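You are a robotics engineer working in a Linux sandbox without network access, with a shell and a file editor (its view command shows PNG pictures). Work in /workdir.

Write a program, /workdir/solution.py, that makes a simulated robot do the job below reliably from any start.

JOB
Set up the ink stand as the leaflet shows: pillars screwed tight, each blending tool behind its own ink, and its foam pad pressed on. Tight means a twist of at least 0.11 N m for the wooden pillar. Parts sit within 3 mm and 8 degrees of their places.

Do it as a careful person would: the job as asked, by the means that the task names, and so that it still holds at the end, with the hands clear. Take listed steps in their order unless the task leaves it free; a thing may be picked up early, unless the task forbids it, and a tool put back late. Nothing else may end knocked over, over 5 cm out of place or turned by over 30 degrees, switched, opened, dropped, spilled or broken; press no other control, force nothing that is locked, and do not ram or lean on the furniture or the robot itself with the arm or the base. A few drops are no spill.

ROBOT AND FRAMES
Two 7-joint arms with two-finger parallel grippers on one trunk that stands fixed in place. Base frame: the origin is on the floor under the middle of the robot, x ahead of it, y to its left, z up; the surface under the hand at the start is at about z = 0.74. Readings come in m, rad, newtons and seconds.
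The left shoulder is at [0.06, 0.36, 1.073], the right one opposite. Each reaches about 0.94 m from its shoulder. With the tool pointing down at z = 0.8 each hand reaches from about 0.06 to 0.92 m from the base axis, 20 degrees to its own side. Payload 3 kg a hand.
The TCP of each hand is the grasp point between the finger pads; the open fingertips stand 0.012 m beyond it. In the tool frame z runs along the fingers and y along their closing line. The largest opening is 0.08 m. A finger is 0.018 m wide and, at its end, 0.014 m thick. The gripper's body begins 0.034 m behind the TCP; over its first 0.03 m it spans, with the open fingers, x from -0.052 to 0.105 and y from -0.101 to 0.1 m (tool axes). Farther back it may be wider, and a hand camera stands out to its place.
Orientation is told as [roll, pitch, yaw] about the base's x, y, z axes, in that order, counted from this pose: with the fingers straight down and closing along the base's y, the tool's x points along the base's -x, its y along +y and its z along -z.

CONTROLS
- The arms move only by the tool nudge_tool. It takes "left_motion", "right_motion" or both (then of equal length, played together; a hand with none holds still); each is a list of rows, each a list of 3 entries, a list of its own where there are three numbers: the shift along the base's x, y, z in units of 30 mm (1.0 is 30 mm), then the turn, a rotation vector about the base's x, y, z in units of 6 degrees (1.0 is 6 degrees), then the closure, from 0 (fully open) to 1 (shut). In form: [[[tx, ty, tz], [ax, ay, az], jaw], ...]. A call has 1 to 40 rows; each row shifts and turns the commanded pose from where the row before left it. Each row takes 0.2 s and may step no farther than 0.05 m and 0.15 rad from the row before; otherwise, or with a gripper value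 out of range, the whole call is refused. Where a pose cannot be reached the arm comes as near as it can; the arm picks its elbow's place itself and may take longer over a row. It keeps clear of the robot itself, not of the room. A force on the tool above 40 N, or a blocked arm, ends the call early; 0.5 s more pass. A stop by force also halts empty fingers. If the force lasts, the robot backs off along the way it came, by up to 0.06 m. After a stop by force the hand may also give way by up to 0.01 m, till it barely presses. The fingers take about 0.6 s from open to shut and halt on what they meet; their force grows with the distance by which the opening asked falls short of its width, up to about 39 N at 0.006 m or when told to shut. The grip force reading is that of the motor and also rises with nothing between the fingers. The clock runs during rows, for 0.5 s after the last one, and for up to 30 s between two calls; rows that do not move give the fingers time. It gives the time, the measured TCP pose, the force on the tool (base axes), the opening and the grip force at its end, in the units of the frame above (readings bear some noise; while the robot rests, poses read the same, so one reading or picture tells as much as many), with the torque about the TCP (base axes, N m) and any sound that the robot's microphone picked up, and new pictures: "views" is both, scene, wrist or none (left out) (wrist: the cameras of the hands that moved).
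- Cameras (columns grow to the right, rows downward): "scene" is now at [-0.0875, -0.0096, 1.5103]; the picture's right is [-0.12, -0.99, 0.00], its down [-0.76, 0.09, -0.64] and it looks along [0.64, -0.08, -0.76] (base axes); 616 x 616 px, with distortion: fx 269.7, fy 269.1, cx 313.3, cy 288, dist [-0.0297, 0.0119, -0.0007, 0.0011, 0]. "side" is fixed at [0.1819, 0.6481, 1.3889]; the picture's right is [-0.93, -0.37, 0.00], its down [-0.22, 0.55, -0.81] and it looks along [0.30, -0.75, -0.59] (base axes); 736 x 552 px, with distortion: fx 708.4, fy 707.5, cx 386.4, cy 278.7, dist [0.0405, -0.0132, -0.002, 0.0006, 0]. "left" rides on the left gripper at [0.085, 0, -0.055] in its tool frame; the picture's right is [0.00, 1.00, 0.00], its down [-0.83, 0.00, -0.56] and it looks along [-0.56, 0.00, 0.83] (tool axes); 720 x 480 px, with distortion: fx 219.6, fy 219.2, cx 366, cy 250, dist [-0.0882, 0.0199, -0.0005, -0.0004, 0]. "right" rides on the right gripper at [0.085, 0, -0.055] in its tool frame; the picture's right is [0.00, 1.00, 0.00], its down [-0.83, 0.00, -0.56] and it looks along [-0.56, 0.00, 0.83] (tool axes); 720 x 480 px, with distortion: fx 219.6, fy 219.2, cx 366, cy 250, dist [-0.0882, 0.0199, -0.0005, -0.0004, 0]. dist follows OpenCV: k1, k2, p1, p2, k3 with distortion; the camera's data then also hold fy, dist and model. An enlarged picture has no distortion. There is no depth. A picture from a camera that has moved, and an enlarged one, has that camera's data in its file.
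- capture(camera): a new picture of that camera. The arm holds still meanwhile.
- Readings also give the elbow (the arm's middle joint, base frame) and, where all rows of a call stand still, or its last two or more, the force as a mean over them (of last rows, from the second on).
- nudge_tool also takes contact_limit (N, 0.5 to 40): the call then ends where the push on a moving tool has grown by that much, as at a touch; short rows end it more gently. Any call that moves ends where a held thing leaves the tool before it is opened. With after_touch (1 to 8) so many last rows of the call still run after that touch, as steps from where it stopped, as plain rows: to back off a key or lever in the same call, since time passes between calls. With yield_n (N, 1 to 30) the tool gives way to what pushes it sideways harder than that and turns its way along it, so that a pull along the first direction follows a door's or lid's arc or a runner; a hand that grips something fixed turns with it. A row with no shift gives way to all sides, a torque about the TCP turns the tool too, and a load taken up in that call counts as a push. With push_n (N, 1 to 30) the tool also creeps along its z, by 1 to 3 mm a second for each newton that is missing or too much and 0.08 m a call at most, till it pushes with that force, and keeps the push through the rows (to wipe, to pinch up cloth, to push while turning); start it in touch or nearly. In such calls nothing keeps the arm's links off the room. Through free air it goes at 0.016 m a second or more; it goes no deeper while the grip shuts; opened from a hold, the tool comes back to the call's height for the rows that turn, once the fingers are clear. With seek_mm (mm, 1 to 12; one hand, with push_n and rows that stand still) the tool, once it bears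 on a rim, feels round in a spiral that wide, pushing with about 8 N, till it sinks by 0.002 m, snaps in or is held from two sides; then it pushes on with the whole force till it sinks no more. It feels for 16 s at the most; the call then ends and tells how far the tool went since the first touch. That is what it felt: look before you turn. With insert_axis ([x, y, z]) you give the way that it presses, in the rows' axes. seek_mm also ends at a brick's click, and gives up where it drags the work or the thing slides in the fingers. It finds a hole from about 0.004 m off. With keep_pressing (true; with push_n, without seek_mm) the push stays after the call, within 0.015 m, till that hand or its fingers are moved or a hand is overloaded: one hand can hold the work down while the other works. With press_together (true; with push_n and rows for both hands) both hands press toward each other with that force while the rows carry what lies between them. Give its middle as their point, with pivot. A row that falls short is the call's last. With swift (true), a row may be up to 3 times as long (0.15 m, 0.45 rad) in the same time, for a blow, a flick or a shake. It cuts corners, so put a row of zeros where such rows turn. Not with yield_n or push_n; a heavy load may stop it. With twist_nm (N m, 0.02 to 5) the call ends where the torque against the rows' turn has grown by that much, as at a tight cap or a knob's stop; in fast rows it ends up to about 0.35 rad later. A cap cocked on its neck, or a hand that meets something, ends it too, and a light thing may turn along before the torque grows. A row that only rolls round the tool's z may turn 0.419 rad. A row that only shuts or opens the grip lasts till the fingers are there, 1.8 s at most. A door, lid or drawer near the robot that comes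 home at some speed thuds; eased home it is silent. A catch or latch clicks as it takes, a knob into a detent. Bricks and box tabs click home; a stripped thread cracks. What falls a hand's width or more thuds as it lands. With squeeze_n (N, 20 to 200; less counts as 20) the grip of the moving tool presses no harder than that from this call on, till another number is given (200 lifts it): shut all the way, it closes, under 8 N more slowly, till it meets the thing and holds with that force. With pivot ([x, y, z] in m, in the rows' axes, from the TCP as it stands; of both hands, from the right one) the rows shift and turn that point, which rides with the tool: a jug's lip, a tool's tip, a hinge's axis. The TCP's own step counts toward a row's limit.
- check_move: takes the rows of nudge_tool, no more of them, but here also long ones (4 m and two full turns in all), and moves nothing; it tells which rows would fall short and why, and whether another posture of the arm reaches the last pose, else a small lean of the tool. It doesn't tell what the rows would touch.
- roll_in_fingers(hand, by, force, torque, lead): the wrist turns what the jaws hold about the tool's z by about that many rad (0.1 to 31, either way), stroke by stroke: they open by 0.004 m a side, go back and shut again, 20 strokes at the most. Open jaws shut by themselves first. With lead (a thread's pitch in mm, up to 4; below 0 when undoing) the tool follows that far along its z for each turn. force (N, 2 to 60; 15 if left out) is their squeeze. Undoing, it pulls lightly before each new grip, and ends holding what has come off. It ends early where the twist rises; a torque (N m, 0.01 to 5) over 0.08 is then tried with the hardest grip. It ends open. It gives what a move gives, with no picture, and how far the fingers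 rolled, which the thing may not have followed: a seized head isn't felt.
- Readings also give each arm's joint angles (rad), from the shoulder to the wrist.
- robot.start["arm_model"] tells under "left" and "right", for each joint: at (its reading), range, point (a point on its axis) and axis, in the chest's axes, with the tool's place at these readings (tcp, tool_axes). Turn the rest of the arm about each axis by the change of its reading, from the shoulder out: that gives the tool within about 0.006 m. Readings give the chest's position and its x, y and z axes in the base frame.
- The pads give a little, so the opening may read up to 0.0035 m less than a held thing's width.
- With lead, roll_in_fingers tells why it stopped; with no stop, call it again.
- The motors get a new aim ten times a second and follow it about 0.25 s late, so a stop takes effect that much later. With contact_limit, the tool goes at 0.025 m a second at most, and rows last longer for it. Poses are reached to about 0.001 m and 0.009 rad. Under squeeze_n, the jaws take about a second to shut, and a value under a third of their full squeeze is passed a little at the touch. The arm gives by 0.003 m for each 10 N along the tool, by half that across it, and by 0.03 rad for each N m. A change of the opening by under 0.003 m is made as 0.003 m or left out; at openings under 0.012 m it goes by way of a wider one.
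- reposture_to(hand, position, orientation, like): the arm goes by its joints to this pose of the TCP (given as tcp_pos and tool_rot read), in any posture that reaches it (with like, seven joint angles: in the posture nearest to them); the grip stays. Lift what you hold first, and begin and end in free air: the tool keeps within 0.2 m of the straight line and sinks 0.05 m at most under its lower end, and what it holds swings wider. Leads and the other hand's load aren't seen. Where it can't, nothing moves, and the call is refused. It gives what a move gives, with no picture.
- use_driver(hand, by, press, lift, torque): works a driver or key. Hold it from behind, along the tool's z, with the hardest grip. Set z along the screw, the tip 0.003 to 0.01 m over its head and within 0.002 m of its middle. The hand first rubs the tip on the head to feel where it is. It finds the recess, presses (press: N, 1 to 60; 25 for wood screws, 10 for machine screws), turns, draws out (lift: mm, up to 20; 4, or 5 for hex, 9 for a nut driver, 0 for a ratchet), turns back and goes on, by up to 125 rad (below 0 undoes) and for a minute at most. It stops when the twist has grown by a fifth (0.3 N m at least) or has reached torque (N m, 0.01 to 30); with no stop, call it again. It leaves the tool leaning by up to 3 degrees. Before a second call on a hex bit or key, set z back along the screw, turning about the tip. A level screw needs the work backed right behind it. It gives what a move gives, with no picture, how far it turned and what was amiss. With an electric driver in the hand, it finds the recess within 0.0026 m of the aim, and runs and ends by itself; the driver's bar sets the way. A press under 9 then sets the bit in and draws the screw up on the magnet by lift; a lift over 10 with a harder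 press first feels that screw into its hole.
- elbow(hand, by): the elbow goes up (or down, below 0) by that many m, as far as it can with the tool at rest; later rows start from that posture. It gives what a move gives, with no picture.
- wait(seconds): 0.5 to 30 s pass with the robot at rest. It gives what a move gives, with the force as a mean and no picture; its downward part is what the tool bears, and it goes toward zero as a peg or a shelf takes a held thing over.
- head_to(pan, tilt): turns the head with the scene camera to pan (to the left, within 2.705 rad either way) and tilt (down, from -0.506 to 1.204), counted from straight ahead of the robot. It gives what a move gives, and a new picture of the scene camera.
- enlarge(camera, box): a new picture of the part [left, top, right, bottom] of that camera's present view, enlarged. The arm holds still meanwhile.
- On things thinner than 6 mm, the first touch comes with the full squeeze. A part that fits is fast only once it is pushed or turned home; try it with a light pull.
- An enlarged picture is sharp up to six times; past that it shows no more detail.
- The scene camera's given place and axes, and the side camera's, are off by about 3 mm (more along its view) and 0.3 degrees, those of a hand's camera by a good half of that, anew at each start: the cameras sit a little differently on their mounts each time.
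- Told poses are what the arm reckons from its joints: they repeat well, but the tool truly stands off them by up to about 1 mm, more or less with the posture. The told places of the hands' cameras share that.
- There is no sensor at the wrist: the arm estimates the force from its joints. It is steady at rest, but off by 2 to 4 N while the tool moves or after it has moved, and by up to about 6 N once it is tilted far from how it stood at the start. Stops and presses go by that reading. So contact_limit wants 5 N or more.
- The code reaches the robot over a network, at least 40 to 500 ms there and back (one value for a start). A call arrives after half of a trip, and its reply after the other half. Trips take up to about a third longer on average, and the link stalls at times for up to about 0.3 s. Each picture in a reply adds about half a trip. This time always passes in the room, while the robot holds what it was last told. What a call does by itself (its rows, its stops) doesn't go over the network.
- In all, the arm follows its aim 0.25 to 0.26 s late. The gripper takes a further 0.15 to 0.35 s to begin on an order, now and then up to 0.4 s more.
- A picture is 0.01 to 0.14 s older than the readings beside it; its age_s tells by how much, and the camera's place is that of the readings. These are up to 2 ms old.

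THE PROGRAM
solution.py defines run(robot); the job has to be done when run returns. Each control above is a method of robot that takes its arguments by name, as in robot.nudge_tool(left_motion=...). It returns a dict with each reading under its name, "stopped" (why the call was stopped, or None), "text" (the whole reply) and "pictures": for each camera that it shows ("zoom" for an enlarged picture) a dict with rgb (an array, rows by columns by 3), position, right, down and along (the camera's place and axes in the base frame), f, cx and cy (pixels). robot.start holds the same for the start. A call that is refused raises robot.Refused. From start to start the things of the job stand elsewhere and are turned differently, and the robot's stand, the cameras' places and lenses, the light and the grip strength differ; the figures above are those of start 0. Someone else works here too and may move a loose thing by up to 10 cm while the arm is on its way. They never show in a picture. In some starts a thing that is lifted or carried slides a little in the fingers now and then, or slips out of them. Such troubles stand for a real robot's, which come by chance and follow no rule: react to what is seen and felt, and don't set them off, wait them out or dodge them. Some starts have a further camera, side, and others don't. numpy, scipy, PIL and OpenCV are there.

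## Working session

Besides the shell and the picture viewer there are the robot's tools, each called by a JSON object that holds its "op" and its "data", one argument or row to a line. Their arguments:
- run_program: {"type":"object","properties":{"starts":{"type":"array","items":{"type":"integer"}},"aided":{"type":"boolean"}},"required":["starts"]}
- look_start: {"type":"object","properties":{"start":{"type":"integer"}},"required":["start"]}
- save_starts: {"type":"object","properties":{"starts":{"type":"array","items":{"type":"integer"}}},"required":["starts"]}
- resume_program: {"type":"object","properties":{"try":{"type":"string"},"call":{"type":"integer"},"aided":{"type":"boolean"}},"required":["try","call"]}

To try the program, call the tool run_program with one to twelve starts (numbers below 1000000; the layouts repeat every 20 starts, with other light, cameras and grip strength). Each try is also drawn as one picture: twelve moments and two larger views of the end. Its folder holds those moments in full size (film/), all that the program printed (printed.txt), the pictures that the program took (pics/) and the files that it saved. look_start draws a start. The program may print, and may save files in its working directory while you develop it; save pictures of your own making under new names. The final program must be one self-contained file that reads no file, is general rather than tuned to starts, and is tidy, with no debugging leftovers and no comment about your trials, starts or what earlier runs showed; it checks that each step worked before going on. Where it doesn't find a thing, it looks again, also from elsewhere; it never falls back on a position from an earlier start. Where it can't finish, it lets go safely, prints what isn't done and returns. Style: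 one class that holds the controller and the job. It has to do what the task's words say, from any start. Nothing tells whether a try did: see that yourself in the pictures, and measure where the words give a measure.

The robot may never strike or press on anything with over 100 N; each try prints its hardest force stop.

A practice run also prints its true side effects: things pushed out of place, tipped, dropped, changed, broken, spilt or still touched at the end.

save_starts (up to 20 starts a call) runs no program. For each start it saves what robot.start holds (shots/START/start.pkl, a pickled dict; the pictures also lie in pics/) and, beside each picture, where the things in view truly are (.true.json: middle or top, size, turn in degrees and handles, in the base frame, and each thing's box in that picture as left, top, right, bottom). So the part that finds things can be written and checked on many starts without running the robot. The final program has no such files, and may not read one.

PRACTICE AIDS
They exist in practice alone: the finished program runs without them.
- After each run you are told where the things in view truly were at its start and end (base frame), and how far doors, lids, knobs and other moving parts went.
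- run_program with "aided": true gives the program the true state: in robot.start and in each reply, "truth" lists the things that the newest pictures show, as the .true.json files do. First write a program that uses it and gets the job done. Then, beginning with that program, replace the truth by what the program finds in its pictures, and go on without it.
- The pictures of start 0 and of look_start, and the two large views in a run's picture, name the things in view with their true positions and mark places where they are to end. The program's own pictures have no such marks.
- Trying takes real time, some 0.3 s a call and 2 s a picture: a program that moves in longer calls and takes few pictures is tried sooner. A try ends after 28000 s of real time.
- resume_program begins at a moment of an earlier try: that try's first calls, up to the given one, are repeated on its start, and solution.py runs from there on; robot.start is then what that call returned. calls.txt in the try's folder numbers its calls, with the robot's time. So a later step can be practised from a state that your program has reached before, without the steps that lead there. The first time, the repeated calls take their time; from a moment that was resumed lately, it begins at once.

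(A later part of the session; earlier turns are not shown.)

```bash
cd /workdir; cat src/p1_head.py src/p2_geom.py
```

```text
"""Sets up the ink stand as its leaflet shows, with two arms and their cameras.

Poses are 4 x 4 matrices in the base frame, lengths are metres and angles radians.
Things are found by fitting the edges of their known shapes to enlarged pictures.
"""
import collections
import contextlib
import functools
import itertools
from types import SimpleNamespace

import cv2
import numpy as np
from numpy.linalg import inv as inverse
from scipy.spatial.transform import Rotation

HANDS = ("left", "right")
SIDE = {"left": 1.0, "right": -1.0}
UP = np.array([0.0, 0.0, 1.0])
TABLE_Z = 0.74

# The kit, in the frame of the base plate: middle of its top, x from the pockets to the studs.
TABLE_LEVEL, BOARD_LEVEL, RACK_LEVEL, LEAFLET_LEVEL = -0.028, -0.018, 0.044, 0.109
STUD_X, STUD_Y, STUD_HEIGHT = 0.030, 0.128, 0.012
POCKET_X, POCKET_HALF, POCKET_DEPTH = -0.032, 0.01675, 0.007
PLACES_Y = (0.088, 0.044, 0.0, -0.044, -0.088)
PILLAR_LENGTH, PIN_LENGTH = 0.066, 0.015
RAIL_THICKNESS = 0.008
HEAD_HEIGHT, PAD_HEIGHT = 0.015, 0.011
DRAWING_SCALE = 0.3135


def box(x0, x1, y0, y1, z0, z1):
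    low, high = np.array([x0, y0, z0]), np.array([x1, y1, z1])
    return "box", (low + high) / 2, np.abs(high - low) / 2


def cylinder(radius, z0, z1, x=0.0, y=0.0):
    return "cylinder", np.array([x, y, (z0 + z1) / 2]), np.array([radius, radius, (z1 - z0) / 2])


SOLIDS = {
    "plate": [box(-0.06, 0.06, -0.146, 0.146, BOARD_LEVEL, 0)]
    + [cylinder(0.003, 0, STUD_HEIGHT, STUD_X, y) for y in (-STUD_Y, STUD_Y)],
    "leaflet": [box(-0.1485, 0.1485, -0.21, 0.21, -0.02, 0)],
    "drawing": [],
    "board": [box(-0.13, 0.17, -0.37, 0.37, TABLE_LEVEL, BOARD_LEVEL), box(-0.6, 0.8, -1, 1, -0.1, TABLE_LEVEL)]
    + [box(0.103, 0.157, y - 0.008, y + 0.008, BOARD_LEVEL, -0.003) for y in (-0.06, 0.06)]
    + [box(0.034 * i, 0.068 * i, 0.122 * j, 0.155 * j, BOARD_LEVEL, -0.004) for i in (-1, 1) for j in (-1, 1)],
    "rack": [box(-0.057, 0.057, -0.077, 0.077, BOARD_LEVEL - RACK_LEVEL, 0)],
    "pillar": [cylinder(0.012, -0.0325, 0.0325), cylinder(0.0028, 0.0325, 0.0325 + PIN_LENGTH)],
    "rail": [box(-0.02, 0.02, -0.142, 0.142, -0.004, 0.004)],
    "cube": [box(-0.0158, 0.0158, -0.0158, 0.0158, -0.0098, 0.0098)],
    "tool": [cylinder(0.015, -0.0075, 0.0075), cylinder(0.0059, -0.034, -0.0075),
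             cylinder(0.0075, -0.053, -0.034), cylinder(0.0045, -0.0595, -0.053)],
    "pad": [cylinder(0.0147, -0.0055, 0.0047)],
}

# Edges to look for. The last figure is 1 where the inside is the brighter side, -1 where it is
# the darker one and 0 where any change of colour will do.
#   rect: x, y, z, half x, half y     ring: x, y, z, radius
#   flanks: z0, z1, radius            corners: z0, z1, half side
EDGES = {
    "plate": [("rect", 0, 0, 0, 0.06, 0.146, 1)]
    + [("rect", POCKET_X, y, 0, POCKET_HALF, POCKET_HALF, -1) for y in PLACES_Y],
    "leaflet": [("rect", 0, 0, 0, 0.1485, 0.21, 1)]
    + [("rect", x, y, 0, 0.0645, 0.0492, 1) for x in (-0.074, 0.057) for y in 0.1005 * np.arange(-1.5, 2)],
    "drawing": [("rect", 0, 0, 0, 0.06 * DRAWING_SCALE, 0.146 * DRAWING_SCALE, -1)]
    + [("ring", x * DRAWING_SCALE, y * DRAWING_SCALE, 0, 0.016 * DRAWING_SCALE, 0)
       for x in (STUD_X, POCKET_X) for y in PLACES_Y],
    "rack": [("rect", 0, 0, 0, 0.057, 0.077, 1)],
    "pillar": [("flanks", -0.031, 0.031, 0.012, 0), ("ring", 0, 0, -0.0325, 0.012, 0),
               ("ring", 0, 0, 0.0332, 0.012, 0), ("flanks", 0.0335, 0.0435, 0.0028, 0)],
    "rail": [("rect", 0, 0, 0.004, 0.02, 0.142, 0)]
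    + [("ring", 0, y, 0.004, 0.008, -1) for y in PLACES_Y]
    + [("ring", 0, y, 0.004, 0.0033, -1) for y in (-STUD_Y, STUD_Y)],
    "cube": [("ring", 0, 0, 0.01, 0.0124, 1), ("ring", 0, 0, 0.01, 0.0113, -1),
             ("rect", 0, 0, 0.01, 0.0135, 0.0135, 0), ("rect", 0, 0, 0.0097, 0.0157, 0.0157, 0),
             ("rect", 0, 0, 0.001, 0.016, 0.016, -1), ("rect", 0, 0, -0.0097, 0.0158, 0.0158, 0),
             ("corners", -0.009, 0.009, 0.0157, 0)],
    "tool": [("ring", 0, 0, 0.0075, 0.0146, 0), ("ring", 0, 0, -0.0075, 0.015, 0),
             ("flanks", -0.007, 0.006, 0.015, 0), ("flanks", -0.029, -0.022, 0.0059, -1),
             ("flanks", -0.049, -0.042, 0.0076, -1), ("ring", 0, 0, -0.0595, 0.0045, -1)],
    "pad": [("ring", 0, 0, 0.0047, 0.0148, 0), ("ring", 0, 0, -0.0005, 0.015, 0),
            ("ring", 0, 0, -0.0055, 0.015, 0), ("flanks", -0.005, 0.004, 0.015, 0)],
}

# Lines on the surfaces along which a thing shows each of its colours.
PAINTS = {
    "plate": {"white": [("rect", 0.025, 0, 0, 0.025, 0.11, 0)]},
    "leaflet": {"white": [("rect", 0, 0, 0, 0.14, 0.2, 0)]},
    "drawing": {},
    "rack": {"wood": [("rect", 0, 0, 0, 0.05, 0.07, 0)]},
    "pillar": {"wood": [("ring", 0, 0, z, 0.012, 0) for z in (-0.02, 0, 0.02)] + [("ring", 0, 0, 0.0325, 0.008, 0)],
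               "brass": [("ring", 0, 0, z, 0.0028, 0) for z in (0.037, 0.04, 0.042, 0.044)]
               + [("ring", 0, 0, 0.0475, 0.001, 0)]},
    "rail": {"white": [("rect", 0, 0, 0.004, 0.014, 0.115, 0)]},
    "cube": {"ink": [("ring", 0, 0, 0.01, 0.007, 0), ("rect", 0, 0, 0.0055, 0.016, 0.016, 0)],
             "white": [("rect", 0, 0, -0.0055, 0.016, 0.016, 0), ("ring", 0, 0, -0.01, 0.01, 0)]},
    "tool": {"ink": [("ring", 0, 0, z, 0.015, 0) for z in (-0.003, 0.001)],
             "black": [("ring", 0, 0, 0.0075, 0.009, 0), ("ring", 0, 0, -0.045, 0.0075, 0)]},
    "pad": {"ink": [("ring", 0, 0, 0.0047, 0.011, 0), ("ring", 0, 0, 0.002, 0.015, 0)],
            "foam": [("ring", 0, 0, 0.0047, 0.012, 0)],
            "grey": [("ring", 0, 0, -0.0055, 0.009, 0)]},
}

# The ranges of hue, saturation and brightness that a colour keeps in any light.
INKS = {"red": (-10, 13), "brown": (17, 31), "yellow": (39, 56), "green": (66, 150), "blue": (205, 250)}
SHADES = {"white": [(-60, 300), (0, 0.22), (60, 300)], "black": [(-60, 300), (0, 0.25), (0, 90)],
          "grey": [(-60, 300), (0, 0.25), (60, 230)], "wood": [(28, 44), (0.25, 0.62), (80, 300)],
          "brass": [(33, 52), (0.45, 1), (80, 300)], "ink": [(-60, 300), (0.22, 1), (15, 300)],
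          "foam": [(-60, 300), (0.3, 1), (70, 300)]}

# How each kind of thing may lie: its tilt, and the turn after which it looks the same again.
USUAL_RESTS = {"rail": [(0, np.pi)], "cube": [(0, np.pi / 2)], "tool": [(0, 0)], "pad": [(0, 0)],
               "pillar": [(0, 0), (np.pi / 2, 2 * np.pi)]}
OTHER_RESTS = {"cube": [(np.pi / 2, 2 * np.pi), (np.pi, np.pi / 2)], "tool": [(1.42, 2 * np.pi), (np.pi, 0)],
               "pad": [(np.pi / 2, 2 * np.pi), (np.pi, 0)]}


# ---------------------------------------------------------------- geometry

def frame(rotation=None, position=(0, 0, 0)):
    pose = np.eye(4)
    if rotation is not None:
        pose[:3, :3] = rotation
    pose[:3, 3] = position
    return pose


def spin(x=0.0, y=0.0, z=0.0):
    """The rotation matrix of a rotation vector."""
    return cv2.Rodrigues(np.array([x, y, z], float))[0]


def shift(x=0.0, y=0.0, z=0.0):
    return frame(None, (x, y, z))


def apply(pose, points):
    return np.asarray(points, float) @ pose[:3, :3].T + pose[:3, 3]


def unit(vector):
    return vector / np.maximum(np.linalg.norm(vector, axis=-1, keepdims=True), 1e-12)


def wrap(angle):
    return (angle + np.pi) % (2 * np.pi) - np.pi


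def heading(vector):
    return float(np.arctan2(vector[1], vector[0]))


def swing(start, end):
    """The rotation vector of the shortest turn from one direction to another."""
    axis = np.cross(start, end)
    return unit(axis) * np.arctan2(np.linalg.norm(axis), np.dot(start, end))


def tilt_of(pose):
    return float(np.arccos(np.clip(pose[2, 2], -1, 1)))


def levelled(pose):
    """The pose without its tilt, where that is too small to be more than an error of measuring."""
    return stepped(pose, np.r_[0, 0, 0, swing(pose[:3, 2], UP)]) if tilt_of(pose) < 0.07 else pose


def difference(pose, other):
    """The shift and the rotation vector that lead from other to pose."""
    turn = Rotation.from_matrix(pose[:3, :3] @ inverse(other[:3, :3])).as_rotvec()
    return np.r_[pose[:3, 3] - other[:3, 3], turn]


def stepped(pose, step):
    return frame(spin(*step[3:]) @ pose[:3, :3], pose[:3, 3] + step[:3])


def apart(pose, other):
    return float(np.linalg.norm(pose[:3, 3] - other[:3, 3]))


def placed(solids, pose):
    """Solids as (shape, transform into the solid's own frame, half sizes)."""
    return [(shape, inverse(pose @ shift(*middle)), half) for shape, middle, half in solids]


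def corners_of(solids):
    signs = np.array(list(itertools.product((-1, 1), repeat=3)))
    return np.concatenate([middle + signs * half for _, middle, half in solids])


def skin(solids):
    """Points all over the surfaces of the solids, closer together on the small ones."""
    points = []
    for shape, middle, half in solids:
        spacing = np.clip(0.4 * np.median(half), 0.005, 0.02)
        ticks = [np.linspace(-1, 1, int(np.ceil(2 * h / spacing)) + 1) for h in half]
        grid = np.stack(np.meshgrid(*ticks), -1).reshape(-1, 3)
        grid = grid[np.abs(grid).max(1) == 1]
        if shape == "cylinder":
            grid[:, :2] = unit(grid[:, :2]) * np.abs(grid[:, :2]).max(1, keepdims=True)
        points.append(middle + grid * half)
    return np.concatenate(points)


def distance_to(solids, points):
    """How far each point is from the nearest of the placed solids; below zero inside one."""
    nearest = np.full(len(points), np.inf)
    for shape, into, half in solids:
        local = np.abs(apply(into, points))
        if shape == "box":
            out = local - half
        else:
            out = np.c_[np.hypot(local[:, 0], local[:, 1]), local[:, 2]] - half[1:]
        outside = np.sqrt((np.maximum(out, 0) ** 2).sum(1))
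        nearest = np.minimum(nearest, outside + np.minimum(out.max(1), 0))
    return nearest


def hidden(solids, points, eye, margin):
    """Which points have one of the placed solids, grown by margin, between them and the eye."""
    covered = np.zeros(len(points), bool)
    for shape, into, half in solids:
        start = apply(into, points)
        way = apply(into, eye) - start + 1e-12
        ends = np.stack([(-half - margin - start) / way, (half + margin - start) / way])
        enter, leave = ends.min(0), ends.max(0)
        if shape == "cylinder":
            a = (way[:, :2] ** 2).sum(1)
            b = (way[:, :2] * start[:, :2]).sum(1)
            c = (start[:, :2] ** 2).sum(1) - (half[0] + margin) ** 2
            root = np.sqrt(np.maximum(b * b - a * c, 0))
            enter[:, 0], leave[:, 0] = (-b - root) / a, (-b + root) / a
        covered |= np.maximum(enter.max(1), 0) < np.minimum(leave.min(1), 1)
    return covered
```

```bash
cd /workdir; cat src/p5_job.py | head -420
```

```text
# ---------------------------------------------------------------- the job

COUNT = {"pillar": 2, "rail": 1, "cube": 5, "tool": 5, "pad": 5}
HOST = {"pillar": "plate", "rail": "plate", "cube": "plate", "tool": "rail", "pad": "tool"}
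ENTRY = {"pillar": 0.019, "rail": 0.022, "cube": 0.016, "tool": 0.06, "pad": 0.014}
LINE_UP = {"pillar": 0.017, "rail": 0.02, "cube": 0.009, "tool": 0.057, "pad": 0.0015}
DROPS = {"pillar": [0.0], "rail": [0.0], "cube": np.arange(0.0005, 0.015, 0.001),
         "tool": [0.0005, 0.005, 0.012, 0.02, 0.03], "pad": [0.0016, 0.003, 0.005]}
TIGHT_TORQUE, PAD_PRESS, DRAG_PRESS = 0.16, 19, 7
SLACK, SLIDE = 0.0026, 0.01
MOST_SETBACKS, MOST_MOVES = 7, 70


def clearance(kind, pose):
    """How far a thing has to rise from where it rests to be free."""
    return ENTRY["tool"] if kind == "tool" and tilt_of(pose) < 0.5 else 0.012


class Setback(Exception):
    """A step did not work; the robot looks around again and has another go."""


class InkStand:
    """Controls the robot and does the job."""

    def __init__(self, robot):
        self.robot = robot
        self.readings = dict(robot.start)
        self.lenses = dict(robot.start["pictures"])
        self.mounts = dict.fromkeys(HANDS, CAMERA_MOUNT)
        self.gains = dict.fromkeys(self.lenses, (1, 1, 1))
        self.jaws = dict.fromkeys(HANDS, 0.0)
        self.working = None
        self.held = None
        self.plates = {}
        self.fixtures = {}
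        self.things = []
        self.order = None
        self.out_of_reach = []
        self.misses = collections.Counter()
        self.surveys = self.moves = self.setbacks = 0

    # ---- moving

    def call(self, control, **arguments):
        reply = getattr(self.robot, control)(**arguments)
        self.readings.update(reply)
        return reply.get("stopped")

    def tool(self, hand):
        rotation = Rotation.from_euler("xyz", self.readings[hand + "_tool_rot"]).as_matrix()
        return frame(rotation @ DOWN, self.readings[hand + "_tcp_pos"])

    def opening(self, hand):
        return self.readings[hand + "_opening"]

    def play(self, hand, rows, **options):
        for first in range(0, len(rows), 40):
            stopped = self.call("nudge_tool", **{hand + "_motion": rows[first:first + 40]}, **options)
            if stopped:
                return stopped
        return None

    def move(self, hand, goal, stride=0.02, **options):
        return self.play(hand, rows_along(self.tool(hand), [[goal]], self.jaws[hand], stride), **options)

    def feel_to(self, hand, goal, limit, slack):
        """Moves gently till the hand meets something; tells whether it got near enough to the goal."""
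        for _ in range(2):
            self.move(hand, goal, contact_limit=limit)
            if apart(self.tool(hand), goal) < slack:
                return True
        return False

    def settle(self, hand, goal, lever=0.05):
        """Creeps to a nearby pose; the joints stick, so that may take several small moves."""
        for attempt in range(6):
            error = difference(goal, self.tool(hand)) * [1, 1, 0.6, lever, lever, lever]
            if np.abs(error).max() < 0.00025 + 0.00005 * attempt or self.move(hand, goal):
                return

    def set_opening(self, hand, opening, **options):
        self.jaws[hand] = float(np.clip(1 - opening / 0.08, 0, 1))
        self.play(hand, still_rows(2, self.jaws[hand]), **options)

    def solids(self, without=None):
        parts = list(self.fixtures.items()) + [(t.kind, t.pose) for t in self.things if t is not without]
        return [solid for kind, pose in parts for solid in placed(SOLIDS[kind], pose)]

    def use(self, hand):
        """Only one hand at a time works over the table."""
        if self.working not in (None, hand):
            self.park(self.working)
        self.working = hand

    def travel(self, hand, goal, slack=0.006):
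        """Takes a hand, with what it holds, over everything else to a pose."""
        self.use(hand)
        points = hand_skin(round(1000 * self.opening(hand)))
        if self.held:
            points = np.r_[points, apply(self.held.in_hand, skin(SOLIDS[self.held.kind]))]
        legs = route(hand, self.tool(hand), goal, points, gauge(self.solids(self.held)))
        if legs is None:
            raise Setback("there is no free way for the hand")
        stopped = self.play(hand, rows_along(self.tool(hand), legs, self.jaws[hand]))
        short = not stopped and np.abs(difference(goal, self.tool(hand)) * [1, 1, 1, 0.1, 0.1, 0.1]).max() > slack
        if short or "blocked" in str(stopped):
            self.out_of_reach.append((hand, goal))
        if short or stopped:
            raise Setback(stopped or f"the {hand} arm falls short")

    def twist(self, hand):
        """How far the shoulder is turned out of its easy posture."""
        return np.abs(self.readings[hand + "_joint angles"])[[0, 2]].max()

    def park(self, hand):
        position = [0.42, 0.52 * SIDE[hand], 1.08]
        self.travel(hand, frame(DOWN, position), np.inf)
        if self.twist(hand) > 1.5:
            with contextlib.suppress(self.robot.Refused):
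                self.call("reposture_to", hand=hand, position=position, orientation=[0, 0, 0], like=EASY_POSTURE)

    # ---- looking

    def look(self, camera, points):
        """An enlarged view that takes in the points."""
        lens, screens = self.lenses[camera], []
        if camera in HANDS:
            pose = self.tool(camera) @ self.mounts[camera]
            screens = placed(hand_solids(self.opening(camera)), self.tool(camera))
        else:
            pose = camera_pose(lens)
        local = apply(inverse(pose), points)
        flat = np.clip(local[:, :2] / np.maximum(local[:, 2:], 0.01), -2, 2)
        square = (flat ** 2).sum(1, keepdims=True)
        pixels = lens["f"] * flat * (1 + lens["dist"][0] * square + lens["dist"][1] * square ** 2)
        size = np.array(lens["rgb"].shape[1::-1])
        low = np.clip(pixels.min(0) + [lens["cx"], lens["cy"]], 0, size - 60)
        high = np.clip(pixels.max(0) + [lens["cx"], lens["cy"]], low + 60, size)
        picture = self.robot.enlarge(camera=camera, box=[int(v) for v in (*low, *high)])["pictures"]["zoom"]
        return make_view(picture, pose, self.gains[camera], screens)

    def look_at(self, camera, kind, pose, margin):
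        shape = [(name, middle, half + margin) for name, middle, half in SOLIDS[kind]]
        return self.look(camera, apply(pose, corners_of(shape)))

    def hold_camera(self, hand, place, yaw, pitch):
        """Brings a hand's camera to a place over the kit."""
        plate = self.fixtures["plate"]
        rotation = plate[:3, :3] @ spin(z=np.radians(yaw)) @ spin(y=np.radians(pitch)) @ DOWN
        self.travel(hand, frame(rotation, apply(plate, place) - rotation @ CAMERA_MOUNT[:3, 3]), np.inf)

    def balance(self, camera, plate, views):
        """Sets a camera's colour gains so that the plate looks grey."""
        colours = paint_samples("plate", "white", plate, views) / self.gains[camera]
        colours = colours[colours.max(1) <= max(245, np.percentile(colours.max(1), 20))]
        self.gains[camera] = 1 / np.median(colours / colours.mean(1, keepdims=True), 0)

    def find_kit(self):
        """Finds the plate, the rack and the leaflet with the head, and reads the order of the inks."""
        for hand in HANDS:
            self.park(hand)
        area = box(0.28, 0.95, -0.5, 0.5, TABLE_Z, TABLE_Z + 0.05)
        for pan, tilt in ((0, 0.85), (0.2, 0.7), (-0.2, 0.7), (0, 0.6)):
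            self.call("head_to", pan=pan, tilt=tilt)
            self.lenses["scene"] = self.readings["pictures"]["scene"]
            view = self.look("scene", corners_of([area]) + [0, pan, 0])
            grid = tiles(shift(z=TABLE_Z - TABLE_LEVEL), (0.3, 0.85), (-0.4, 0.4), 0.01)
            plate, quality = find_flat("plate", [spin(z=a) for a in np.linspace(-0.6, 0.6, 17)], grid, 0.01, view)
            if quality < 0.6:
                continue
            self.balance("scene", plate, [view])
            view = self.look("scene", apply(plate, corners_of([box(0.1, 0.4, -0.36, 0.4, 0, 0.2)])))
            leans = [plate[:3, :3] @ spin(z=a) @ spin(y=-np.pi / 3) for a in np.linspace(-0.4, 0.4, 17)]
            grid = tiles(plate @ shift(z=LEAFLET_LEVEL), (0.15, 0.5), (-0.35, 0.35), 0.01)
            leaflet, _ = find_flat("leaflet", leans, grid, 0.01, view)
            self.order = None if leaflet is None else read_order(leaflet, self.look_at("scene", "leaflet", leaflet, 0))
            if self.order:
                self.fixtures = {"plate": plate, "board": plate, "leaflet": leaflet}
                return
        raise Setback("the base plate or the leaflet cannot be seen")

    def calibrate(self, hand):
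        """Looks at the plate from four sides to learn where it is and how the camera sits on the hand."""
        side, plate, views = -SIDE[hand], self.fixtures["plate"], []
        for place, yaw, pitch in (((-0.06, 0, 0.2), 0, 0), ((-0.04, -0.04 * side, 0.17), 45 * side, 22),
                                  ((0, -0.11 * side, 0.19), 90 * side, 0), ((0.03, -0.04 * side, 0.2), 130 * side, 10)):
            self.hold_camera(hand, place, yaw, pitch)
            views.append(self.look_at(hand, "plate", plate, 0.012))
        grid = tiles(frame(plate[:3, :3], (*plate[:2, 3], TABLE_Z - TABLE_LEVEL)), (-0.1, 0.1), (-0.1, 0.1), 0.005)
        plate, quality = find_flat("plate", [spin(z=heading(plate[:3, 0]))], grid, 0.005, views[0])
        if quality > 0.4:
            level = frame(spin(z=heading(plate[:3, 0])), (*plate[:2, 3], TABLE_Z - TABLE_LEVEL))
            plate, correction, quality = fit_mount(level, views)
        if quality < 0.6:
            raise Setback(f"the {hand} hand's camera does not show the base plate")
        self.mounts[hand] = self.mounts[hand] @ correction
        self.plates[hand] = self.fixtures["plate"] = self.fixtures["board"] = plate
        self.balance(hand, plate, views)

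    def overviews(self, hand):
        """Wide views of the hand's half of the table, each time from other places."""
        if hand not in self.plates:
            self.calibrate(hand)
        views = []
        for k, y in enumerate((0.06, 0.24, 0.42)):
            x, pitch = ((-0.09, 8), (0.06, 30), (-0.02, 18))[(k % 2 + self.surveys) % 3]
            self.hold_camera(hand, (x, y * SIDE[hand], 0.31), 0, pitch)
            area = box(-0.21, 0.25, -0.28, 0.28, BOARD_LEVEL, BOARD_LEVEL)
            views.append(self.look(hand, apply(self.plates[hand] @ shift(y=0.9 * y * SIDE[hand]), corners_of([area]))))
        return views

    def survey(self):
        """Finds all the parts that are not in their places yet."""
        hands = sorted(HANDS, key=lambda hand: hand != self.working)
        views = [view for hand in hands for view in self.overviews(hand)]
        self.surveys += 1
        plate = self.fixtures["plate"]
        region = plate, (-0.22, 0.28), (-0.6, 0.6)
        grid = tiles(plate @ shift(z=RACK_LEVEL), *region[1:], 0.006)
        guesses = itertools.islice(likely_poses("rack", [frame(plate[:3, :3])], grid, views, 0.006), 12)
        racks = [judged("rack", guess, views, [0.01, 0.01, 0.0001, 0.0005, 0.0005, 0.1], 0.007) for guess, _ in guesses]
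        rack = max(racks, key=lambda thing: thing.merit, default=None)
        if rack and rack.merit > 0.5:
            self.fixtures["rack"] = rack.pose
        self.things = [thing for thing in self.things if thing.seat is not None]
        ground = self.solids()
        views = [behind(view, [solid for solid in ground if inverse(solid[1])[2, 3] > plate[2, 3] - 0.01])
                 for view in views]
        missing = {kind: COUNT[kind] - len(self.seated(kind)) for kind in COUNT}
        seen, found = [], []
        for rests in (USUAL_RESTS, OTHER_RESTS):
            for kind in rests:
                sure = [thing for thing in found if thing.merit > 0.76]
                wanted = missing[kind] - sum(thing.kind == kind for thing in sure)
                if wanted:
                    known = self.things + [thing for thing in sure if thing.merit > 0.84]
                    seen += sightings(kind, rests[kind], region, ground, views, known, wanted)
                    chosen = distinct(seen, views)
                    found = [thing for name in COUNT
                             for thing in [other for other in chosen if other.kind == name][:missing[name]]]
        self.things += found

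    def inspect(self, hand, thing, *other_poses):
        """Measures a thing from close by; it is near where it was or near one of the other poses."""
        solids = self.solids(thing)
        views = [behind(self.look_at(hand, thing.kind, thing.pose, 0.015), solids)]
        seen = best_of(sighting(thing.kind, thing.pose, views), (sighting(thing.kind, p, views) for p in other_poses))
        if thing.kind == "pad" and tilt_of(thing.pose) < 0.5:
            seen = best_of(flat_pad(thing.pose[:3, 3], solids, views), [seen], 0.1)
        if seen.merit < 0.45 and seen.quality < 0.75:
            raise Setback(f"the {thing.kind} is not where it was")
        thing.pose = seen.pose
        if seen.hue is not None and seen.merit > 0.8 * seen.quality:
            thing.hue = seen.hue

    def inspect_held(self, hand, also=np.zeros((0, 3))):
        """Measures how the held thing sits in the fingers; the view also takes in the points given."""
        thing, tool = self.held, self.tool(hand)
        view = self.look(hand, np.r_[apply(tool @ thing.in_hand, 1.3 * corners_of(SOLIDS[thing.kind])), also])
        soft = thing.kind == "pad"
        squash = np.diag([1, self.opening(hand) / WIDTH["pad"] if soft else 1, 1, 1])

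        def attempt(slide, x=0.0, lean=0.0, swivel=0.03 if soft else 0.1):
            start = shift(z=-slide) @ tool @ frame(spin(y=lean), (x, 0, 0))
            guess = start @ squash @ thing.in_hand
            freedom = [0.0004, 0.0004, 0.002] if soft else [0.002, 0.0005, 0.004]
            pose, quality = fit(thing.kind, guess, [view], freedom + [0.015, swivel, 0.015], 0.003, tool[:3, :3])
            return SimpleNamespace(pose=stepped(start @ thing.in_hand, difference(pose, guess)), merit=quality)

        seen = best_of(attempt(0.0, swivel=0.01), map(attempt, (0.0, 0.003, 0.006)))
        if seen.merit < 0.65 and not soft:
            others = itertools.product((0, 0.005, 0.01), (-0.005, 0, 0.005), (-0.2, 0, 0.2))
            seen = best_of(seen, itertools.starmap(attempt, others))
        if seen.merit < 0.35:
            raise Setback(f"the {thing.kind} does not sit well in the fingers")
        thing.pose, thing.in_hand = seen.pose, inverse(tool) @ seen.pose
        return view

    def gripped(self, hand):
        give = 0.013 if self.held.kind == "pad" else 0.005
        return -give < self.opening(hand) - WIDTH[self.held.kind] < 0.003

    def check_grip(self, hand):
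        if not self.gripped(hand):
            raise Setback(f"the {self.held.kind} is not in the fingers")

    # ---- planning

    def seated(self, kind):
        return [thing for thing in self.things if thing.kind == kind and thing.seat is not None]

    def loose(self, kind):
        return [thing for thing in self.things if thing.kind == kind and thing.seat is None]

    def seat_for(self, thing):
        """The number of the place where a loose thing belongs, or None if its colour is unclear."""
        free = [k for k in range(COUNT[thing.kind]) if k not in [other.seat for other in self.seated(thing.kind)]]
        if "ink" not in PAINTS[thing.kind]:
            return free[0]
        others = [other for other in self.loose(thing.kind) if other is not thing]
        ink = name_inks([other.hue for other in [thing] + others], [self.order[k] for k in free])[0]
        return ink and self.order.index(ink)

    def seat_pose(self, kind, seat, hand):
        rail_top = PILLAR_LENGTH + RAIL_THICKNESS
        place = {"plate": (0, 0, 0), "pillar": (STUD_X, STUD_Y * (-1) ** seat, PILLAR_LENGTH / 2),
                 "rail": (STUD_X, 0, rail_top - RAIL_THICKNESS / 2),
                 "cube": (POCKET_X, PLACES_Y[seat], 0.01 - POCKET_DEPTH),
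                 "tool": (STUD_X, PLACES_Y[seat], rail_top + HEAD_HEIGHT / 2),
                 "pad": (STUD_X, PLACES_Y[seat], rail_top + HEAD_HEIGHT + PAD_HEIGHT / 2)}[kind]
        return self.plates[hand] @ shift(*place)

    def free_spots(self, thing, near):
        """A few spots on the plate or the board with level room for a thing, the nearest first."""
        plate, solids = self.fixtures["plate"], self.solids(thing)
        solids += placed([box(-0.05, -0.014, -0.11, 0.11, 0, 0.005)], plate)
        spots = np.concatenate(tiles(plate, (-0.1, 0.14), (-0.34, 0.34), 0.02))
        spots[:, 2] = surface_under(solids, spots)
        for radius, angle in itertools.product((0.015, 0.03), np.arange(12) * np.pi / 6):
            around = spots + radius * np.array([np.cos(angle), np.sin(angle), 0])
            spots = spots[np.abs(surface_under(solids, around) - spots[:, 2]) < 0.001]
        spots = spots[(distance_to(solids, spots + 0.04 * UP) > 0.039) & (spots[:, 2] < plate[2, 3] + 0.002)]
        chosen = []
        for spot in sorted(spots, key=lambda spot: np.linalg.norm(spot - near)):
            if all(np.linalg.norm(spot - other) > 0.07 for other in chosen):
                chosen.append(spot)
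        return chosen[:4]

    def stopovers(self, thing, near):
        """Groups of poses in which to set a thing down to grip it anew, the most useful first."""
        spots = self.free_spots(thing, near)
        tilts = {"pillar": [0, np.pi / 2], "tool": [1.42], "rail": []}.get(thing.kind, [0, 0.5, np.pi / 2, 1.8])
        for tilt in tilts:
            height = foot_depth(thing.kind, spin(y=tilt)) + 0.0005
            yaws = np.arange(12) * np.pi / 6 if tilt else [0, 0.5, 1.0] if thing.kind == "cube" else [0]
            for spot in spots:
                yield [frame(spin(z=yaw) @ spin(y=tilt), spot + height * UP) for yaw in yaws]

    def best_pose(self, hand, tools, opening, gaps, like, drops=(0.0,)):
        """Of these tool poses, raised by one of the drops, the one with most room and least strain."""
        leaflet = placed(SOLIDS["leaflet"], self.fixtures["leaflet"])

        def effort(tool):
            cost = strain(hand, tool) + 0.15 * np.linalg.norm(tool[:3, :3] - like[:3, :3])
            if cost == np.inf or distance_to(leaflet, apply(tool, [WRIST]))[0] < 0.08 + 0.1 * np.hypot(*tool[:2, 2]):
                return np.inf
            barred = any(side == hand and np.abs(difference(tool, other) * [8, 8, 1, 1, 1, 1]).max() < 0.09
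                         for side, other in self.out_of_reach)
            return np.inf if barred else cost

        best, points = (np.inf, None), hand_skin(round(1000 * opening))
        for cost, tool in sorted(((effort(tool), tool) for tool in tools), key=lambda pair: pair[0]):
            for drop in drops:
                if cost + 150 * drop >= best[0]:
                    break
                pose = shift(z=drop) @ tool
                room = gaps(apply(pose, points), 0.008)
                if room.min() > 0.0009 and gaps(apply(raised(pose, 0.025), points), 0.002).min() > 0.0009:
                    total = cost + 150 * drop + 1.5 * ((1 - room / 0.008) ** 3).sum()
                    best = min(best, (total, pose), key=lambda pair: pair[0])
                    break
        return best

    def placing(self, hand, thing, grip, goals, final, like):
        tools = [pose @ grip for goal in goals for pose in variants(thing.kind, goal)]
        drops = DROPS[thing.kind] if final or thing.kind == "pillar" else (0.0, 0.003, 0.007)
        return self.best_pose(hand, tools, WIDTH[thing.kind] + 0.006, gauge(self.solids(thing)), like, drops)

    def in_reach(self, hand, poses):
        """Asks the robot whether the arm gets to each pose in turn, and remembers those it does not."""
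        self.use(hand)
        legs, start = [], self.tool(hand)
        for pose in poses:
            ends = [arm_coordinates(hand, shift(z=0.06) @ end) for end in (legs[-1] if legs else start, pose)]
            legs += [tool_at(hand, between) for between in np.linspace(*ends, 6)[1:]] + [pose]
            rows = [[(step[:3] / 0.03).tolist(), (step[3:] / np.radians(6)).tolist(), self.jaws[hand]]
                    for step in map(difference, legs, [start] + legs)]
            if "every row is in reach" not in self.robot.check_move(**{hand + "_motion": rows})["text"]:
                self.out_of_reach.append((hand, pose))
                return False
        return True

    def pickings(self, thing):
        """The ways to take a thing, the easiest first."""
        poses = variants(thing.kind, unsunk(thing.kind, levelled(thing.pose), self.solids(thing)))
        gaps, ways = gauge(self.solids()), []
        for hand, (cost, grip) in itertools.product(HANDS, grips(thing.kind)):
            cost += 4 * np.linalg.norm(thing.pose[:3, 3] - SHOULDER[hand]) + 0.7 * (hand != self.working)
            tools = [pose @ grip for pose in poses]
            effort, pick, opening = min(((*self.best_pose(hand, tools, opening, gaps, self.tool(hand)), opening)
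                                         for opening in WIDTH[thing.kind] + np.array([0.012, 0.006])),
                                        key=lambda option: option[0])
            if pick is not None:
                ways.append(SimpleNamespace(cost=cost + effort, hand=hand, grip=grip, opening=opening, pick=pick))
        return sorted(ways, key=lambda way: way.cost)

    def transfer(self, thing, ways, goals, final):
        """The best of the ways to take a thing with which it can be put at one of the goals, or None."""
        best, least = None, np.inf
        for way in ways:
            if way.cost < least and not (final and thing.kind == "pillar" and way.grip[2, 2] > -0.99):
                effort, place = self.placing(way.hand, thing, way.grip, goals, final, way.pick)
                if way.cost + effort < least:
                    best, least = SimpleNamespace(**vars(way), place=place, goals=goals, final=final), way.cost + effort
        return best

    def plan(self, thing):
        """How to take a thing to its place or, where no grip allows that, to a stopover."""
        seat = self.seat_for(thing)
        for _ in range(8 if seat is not None else 0):
            goal, ways = self.seat_pose(thing.kind, seat, "right"), self.pickings(thing)
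            stopovers = self.stopovers(thing, (goal[:3, 3] + thing.pose[:3, 3]) / 2)
            plan = self.transfer(thing, ways, [goal], True) \
                or next(filter(None, (self.transfer(thing, ways, goals, False) for goals in stopovers)), None)
            if plan is None or self.in_reach(plan.hand, [plan.pick, plan.place]):
                return plan
        return None
```

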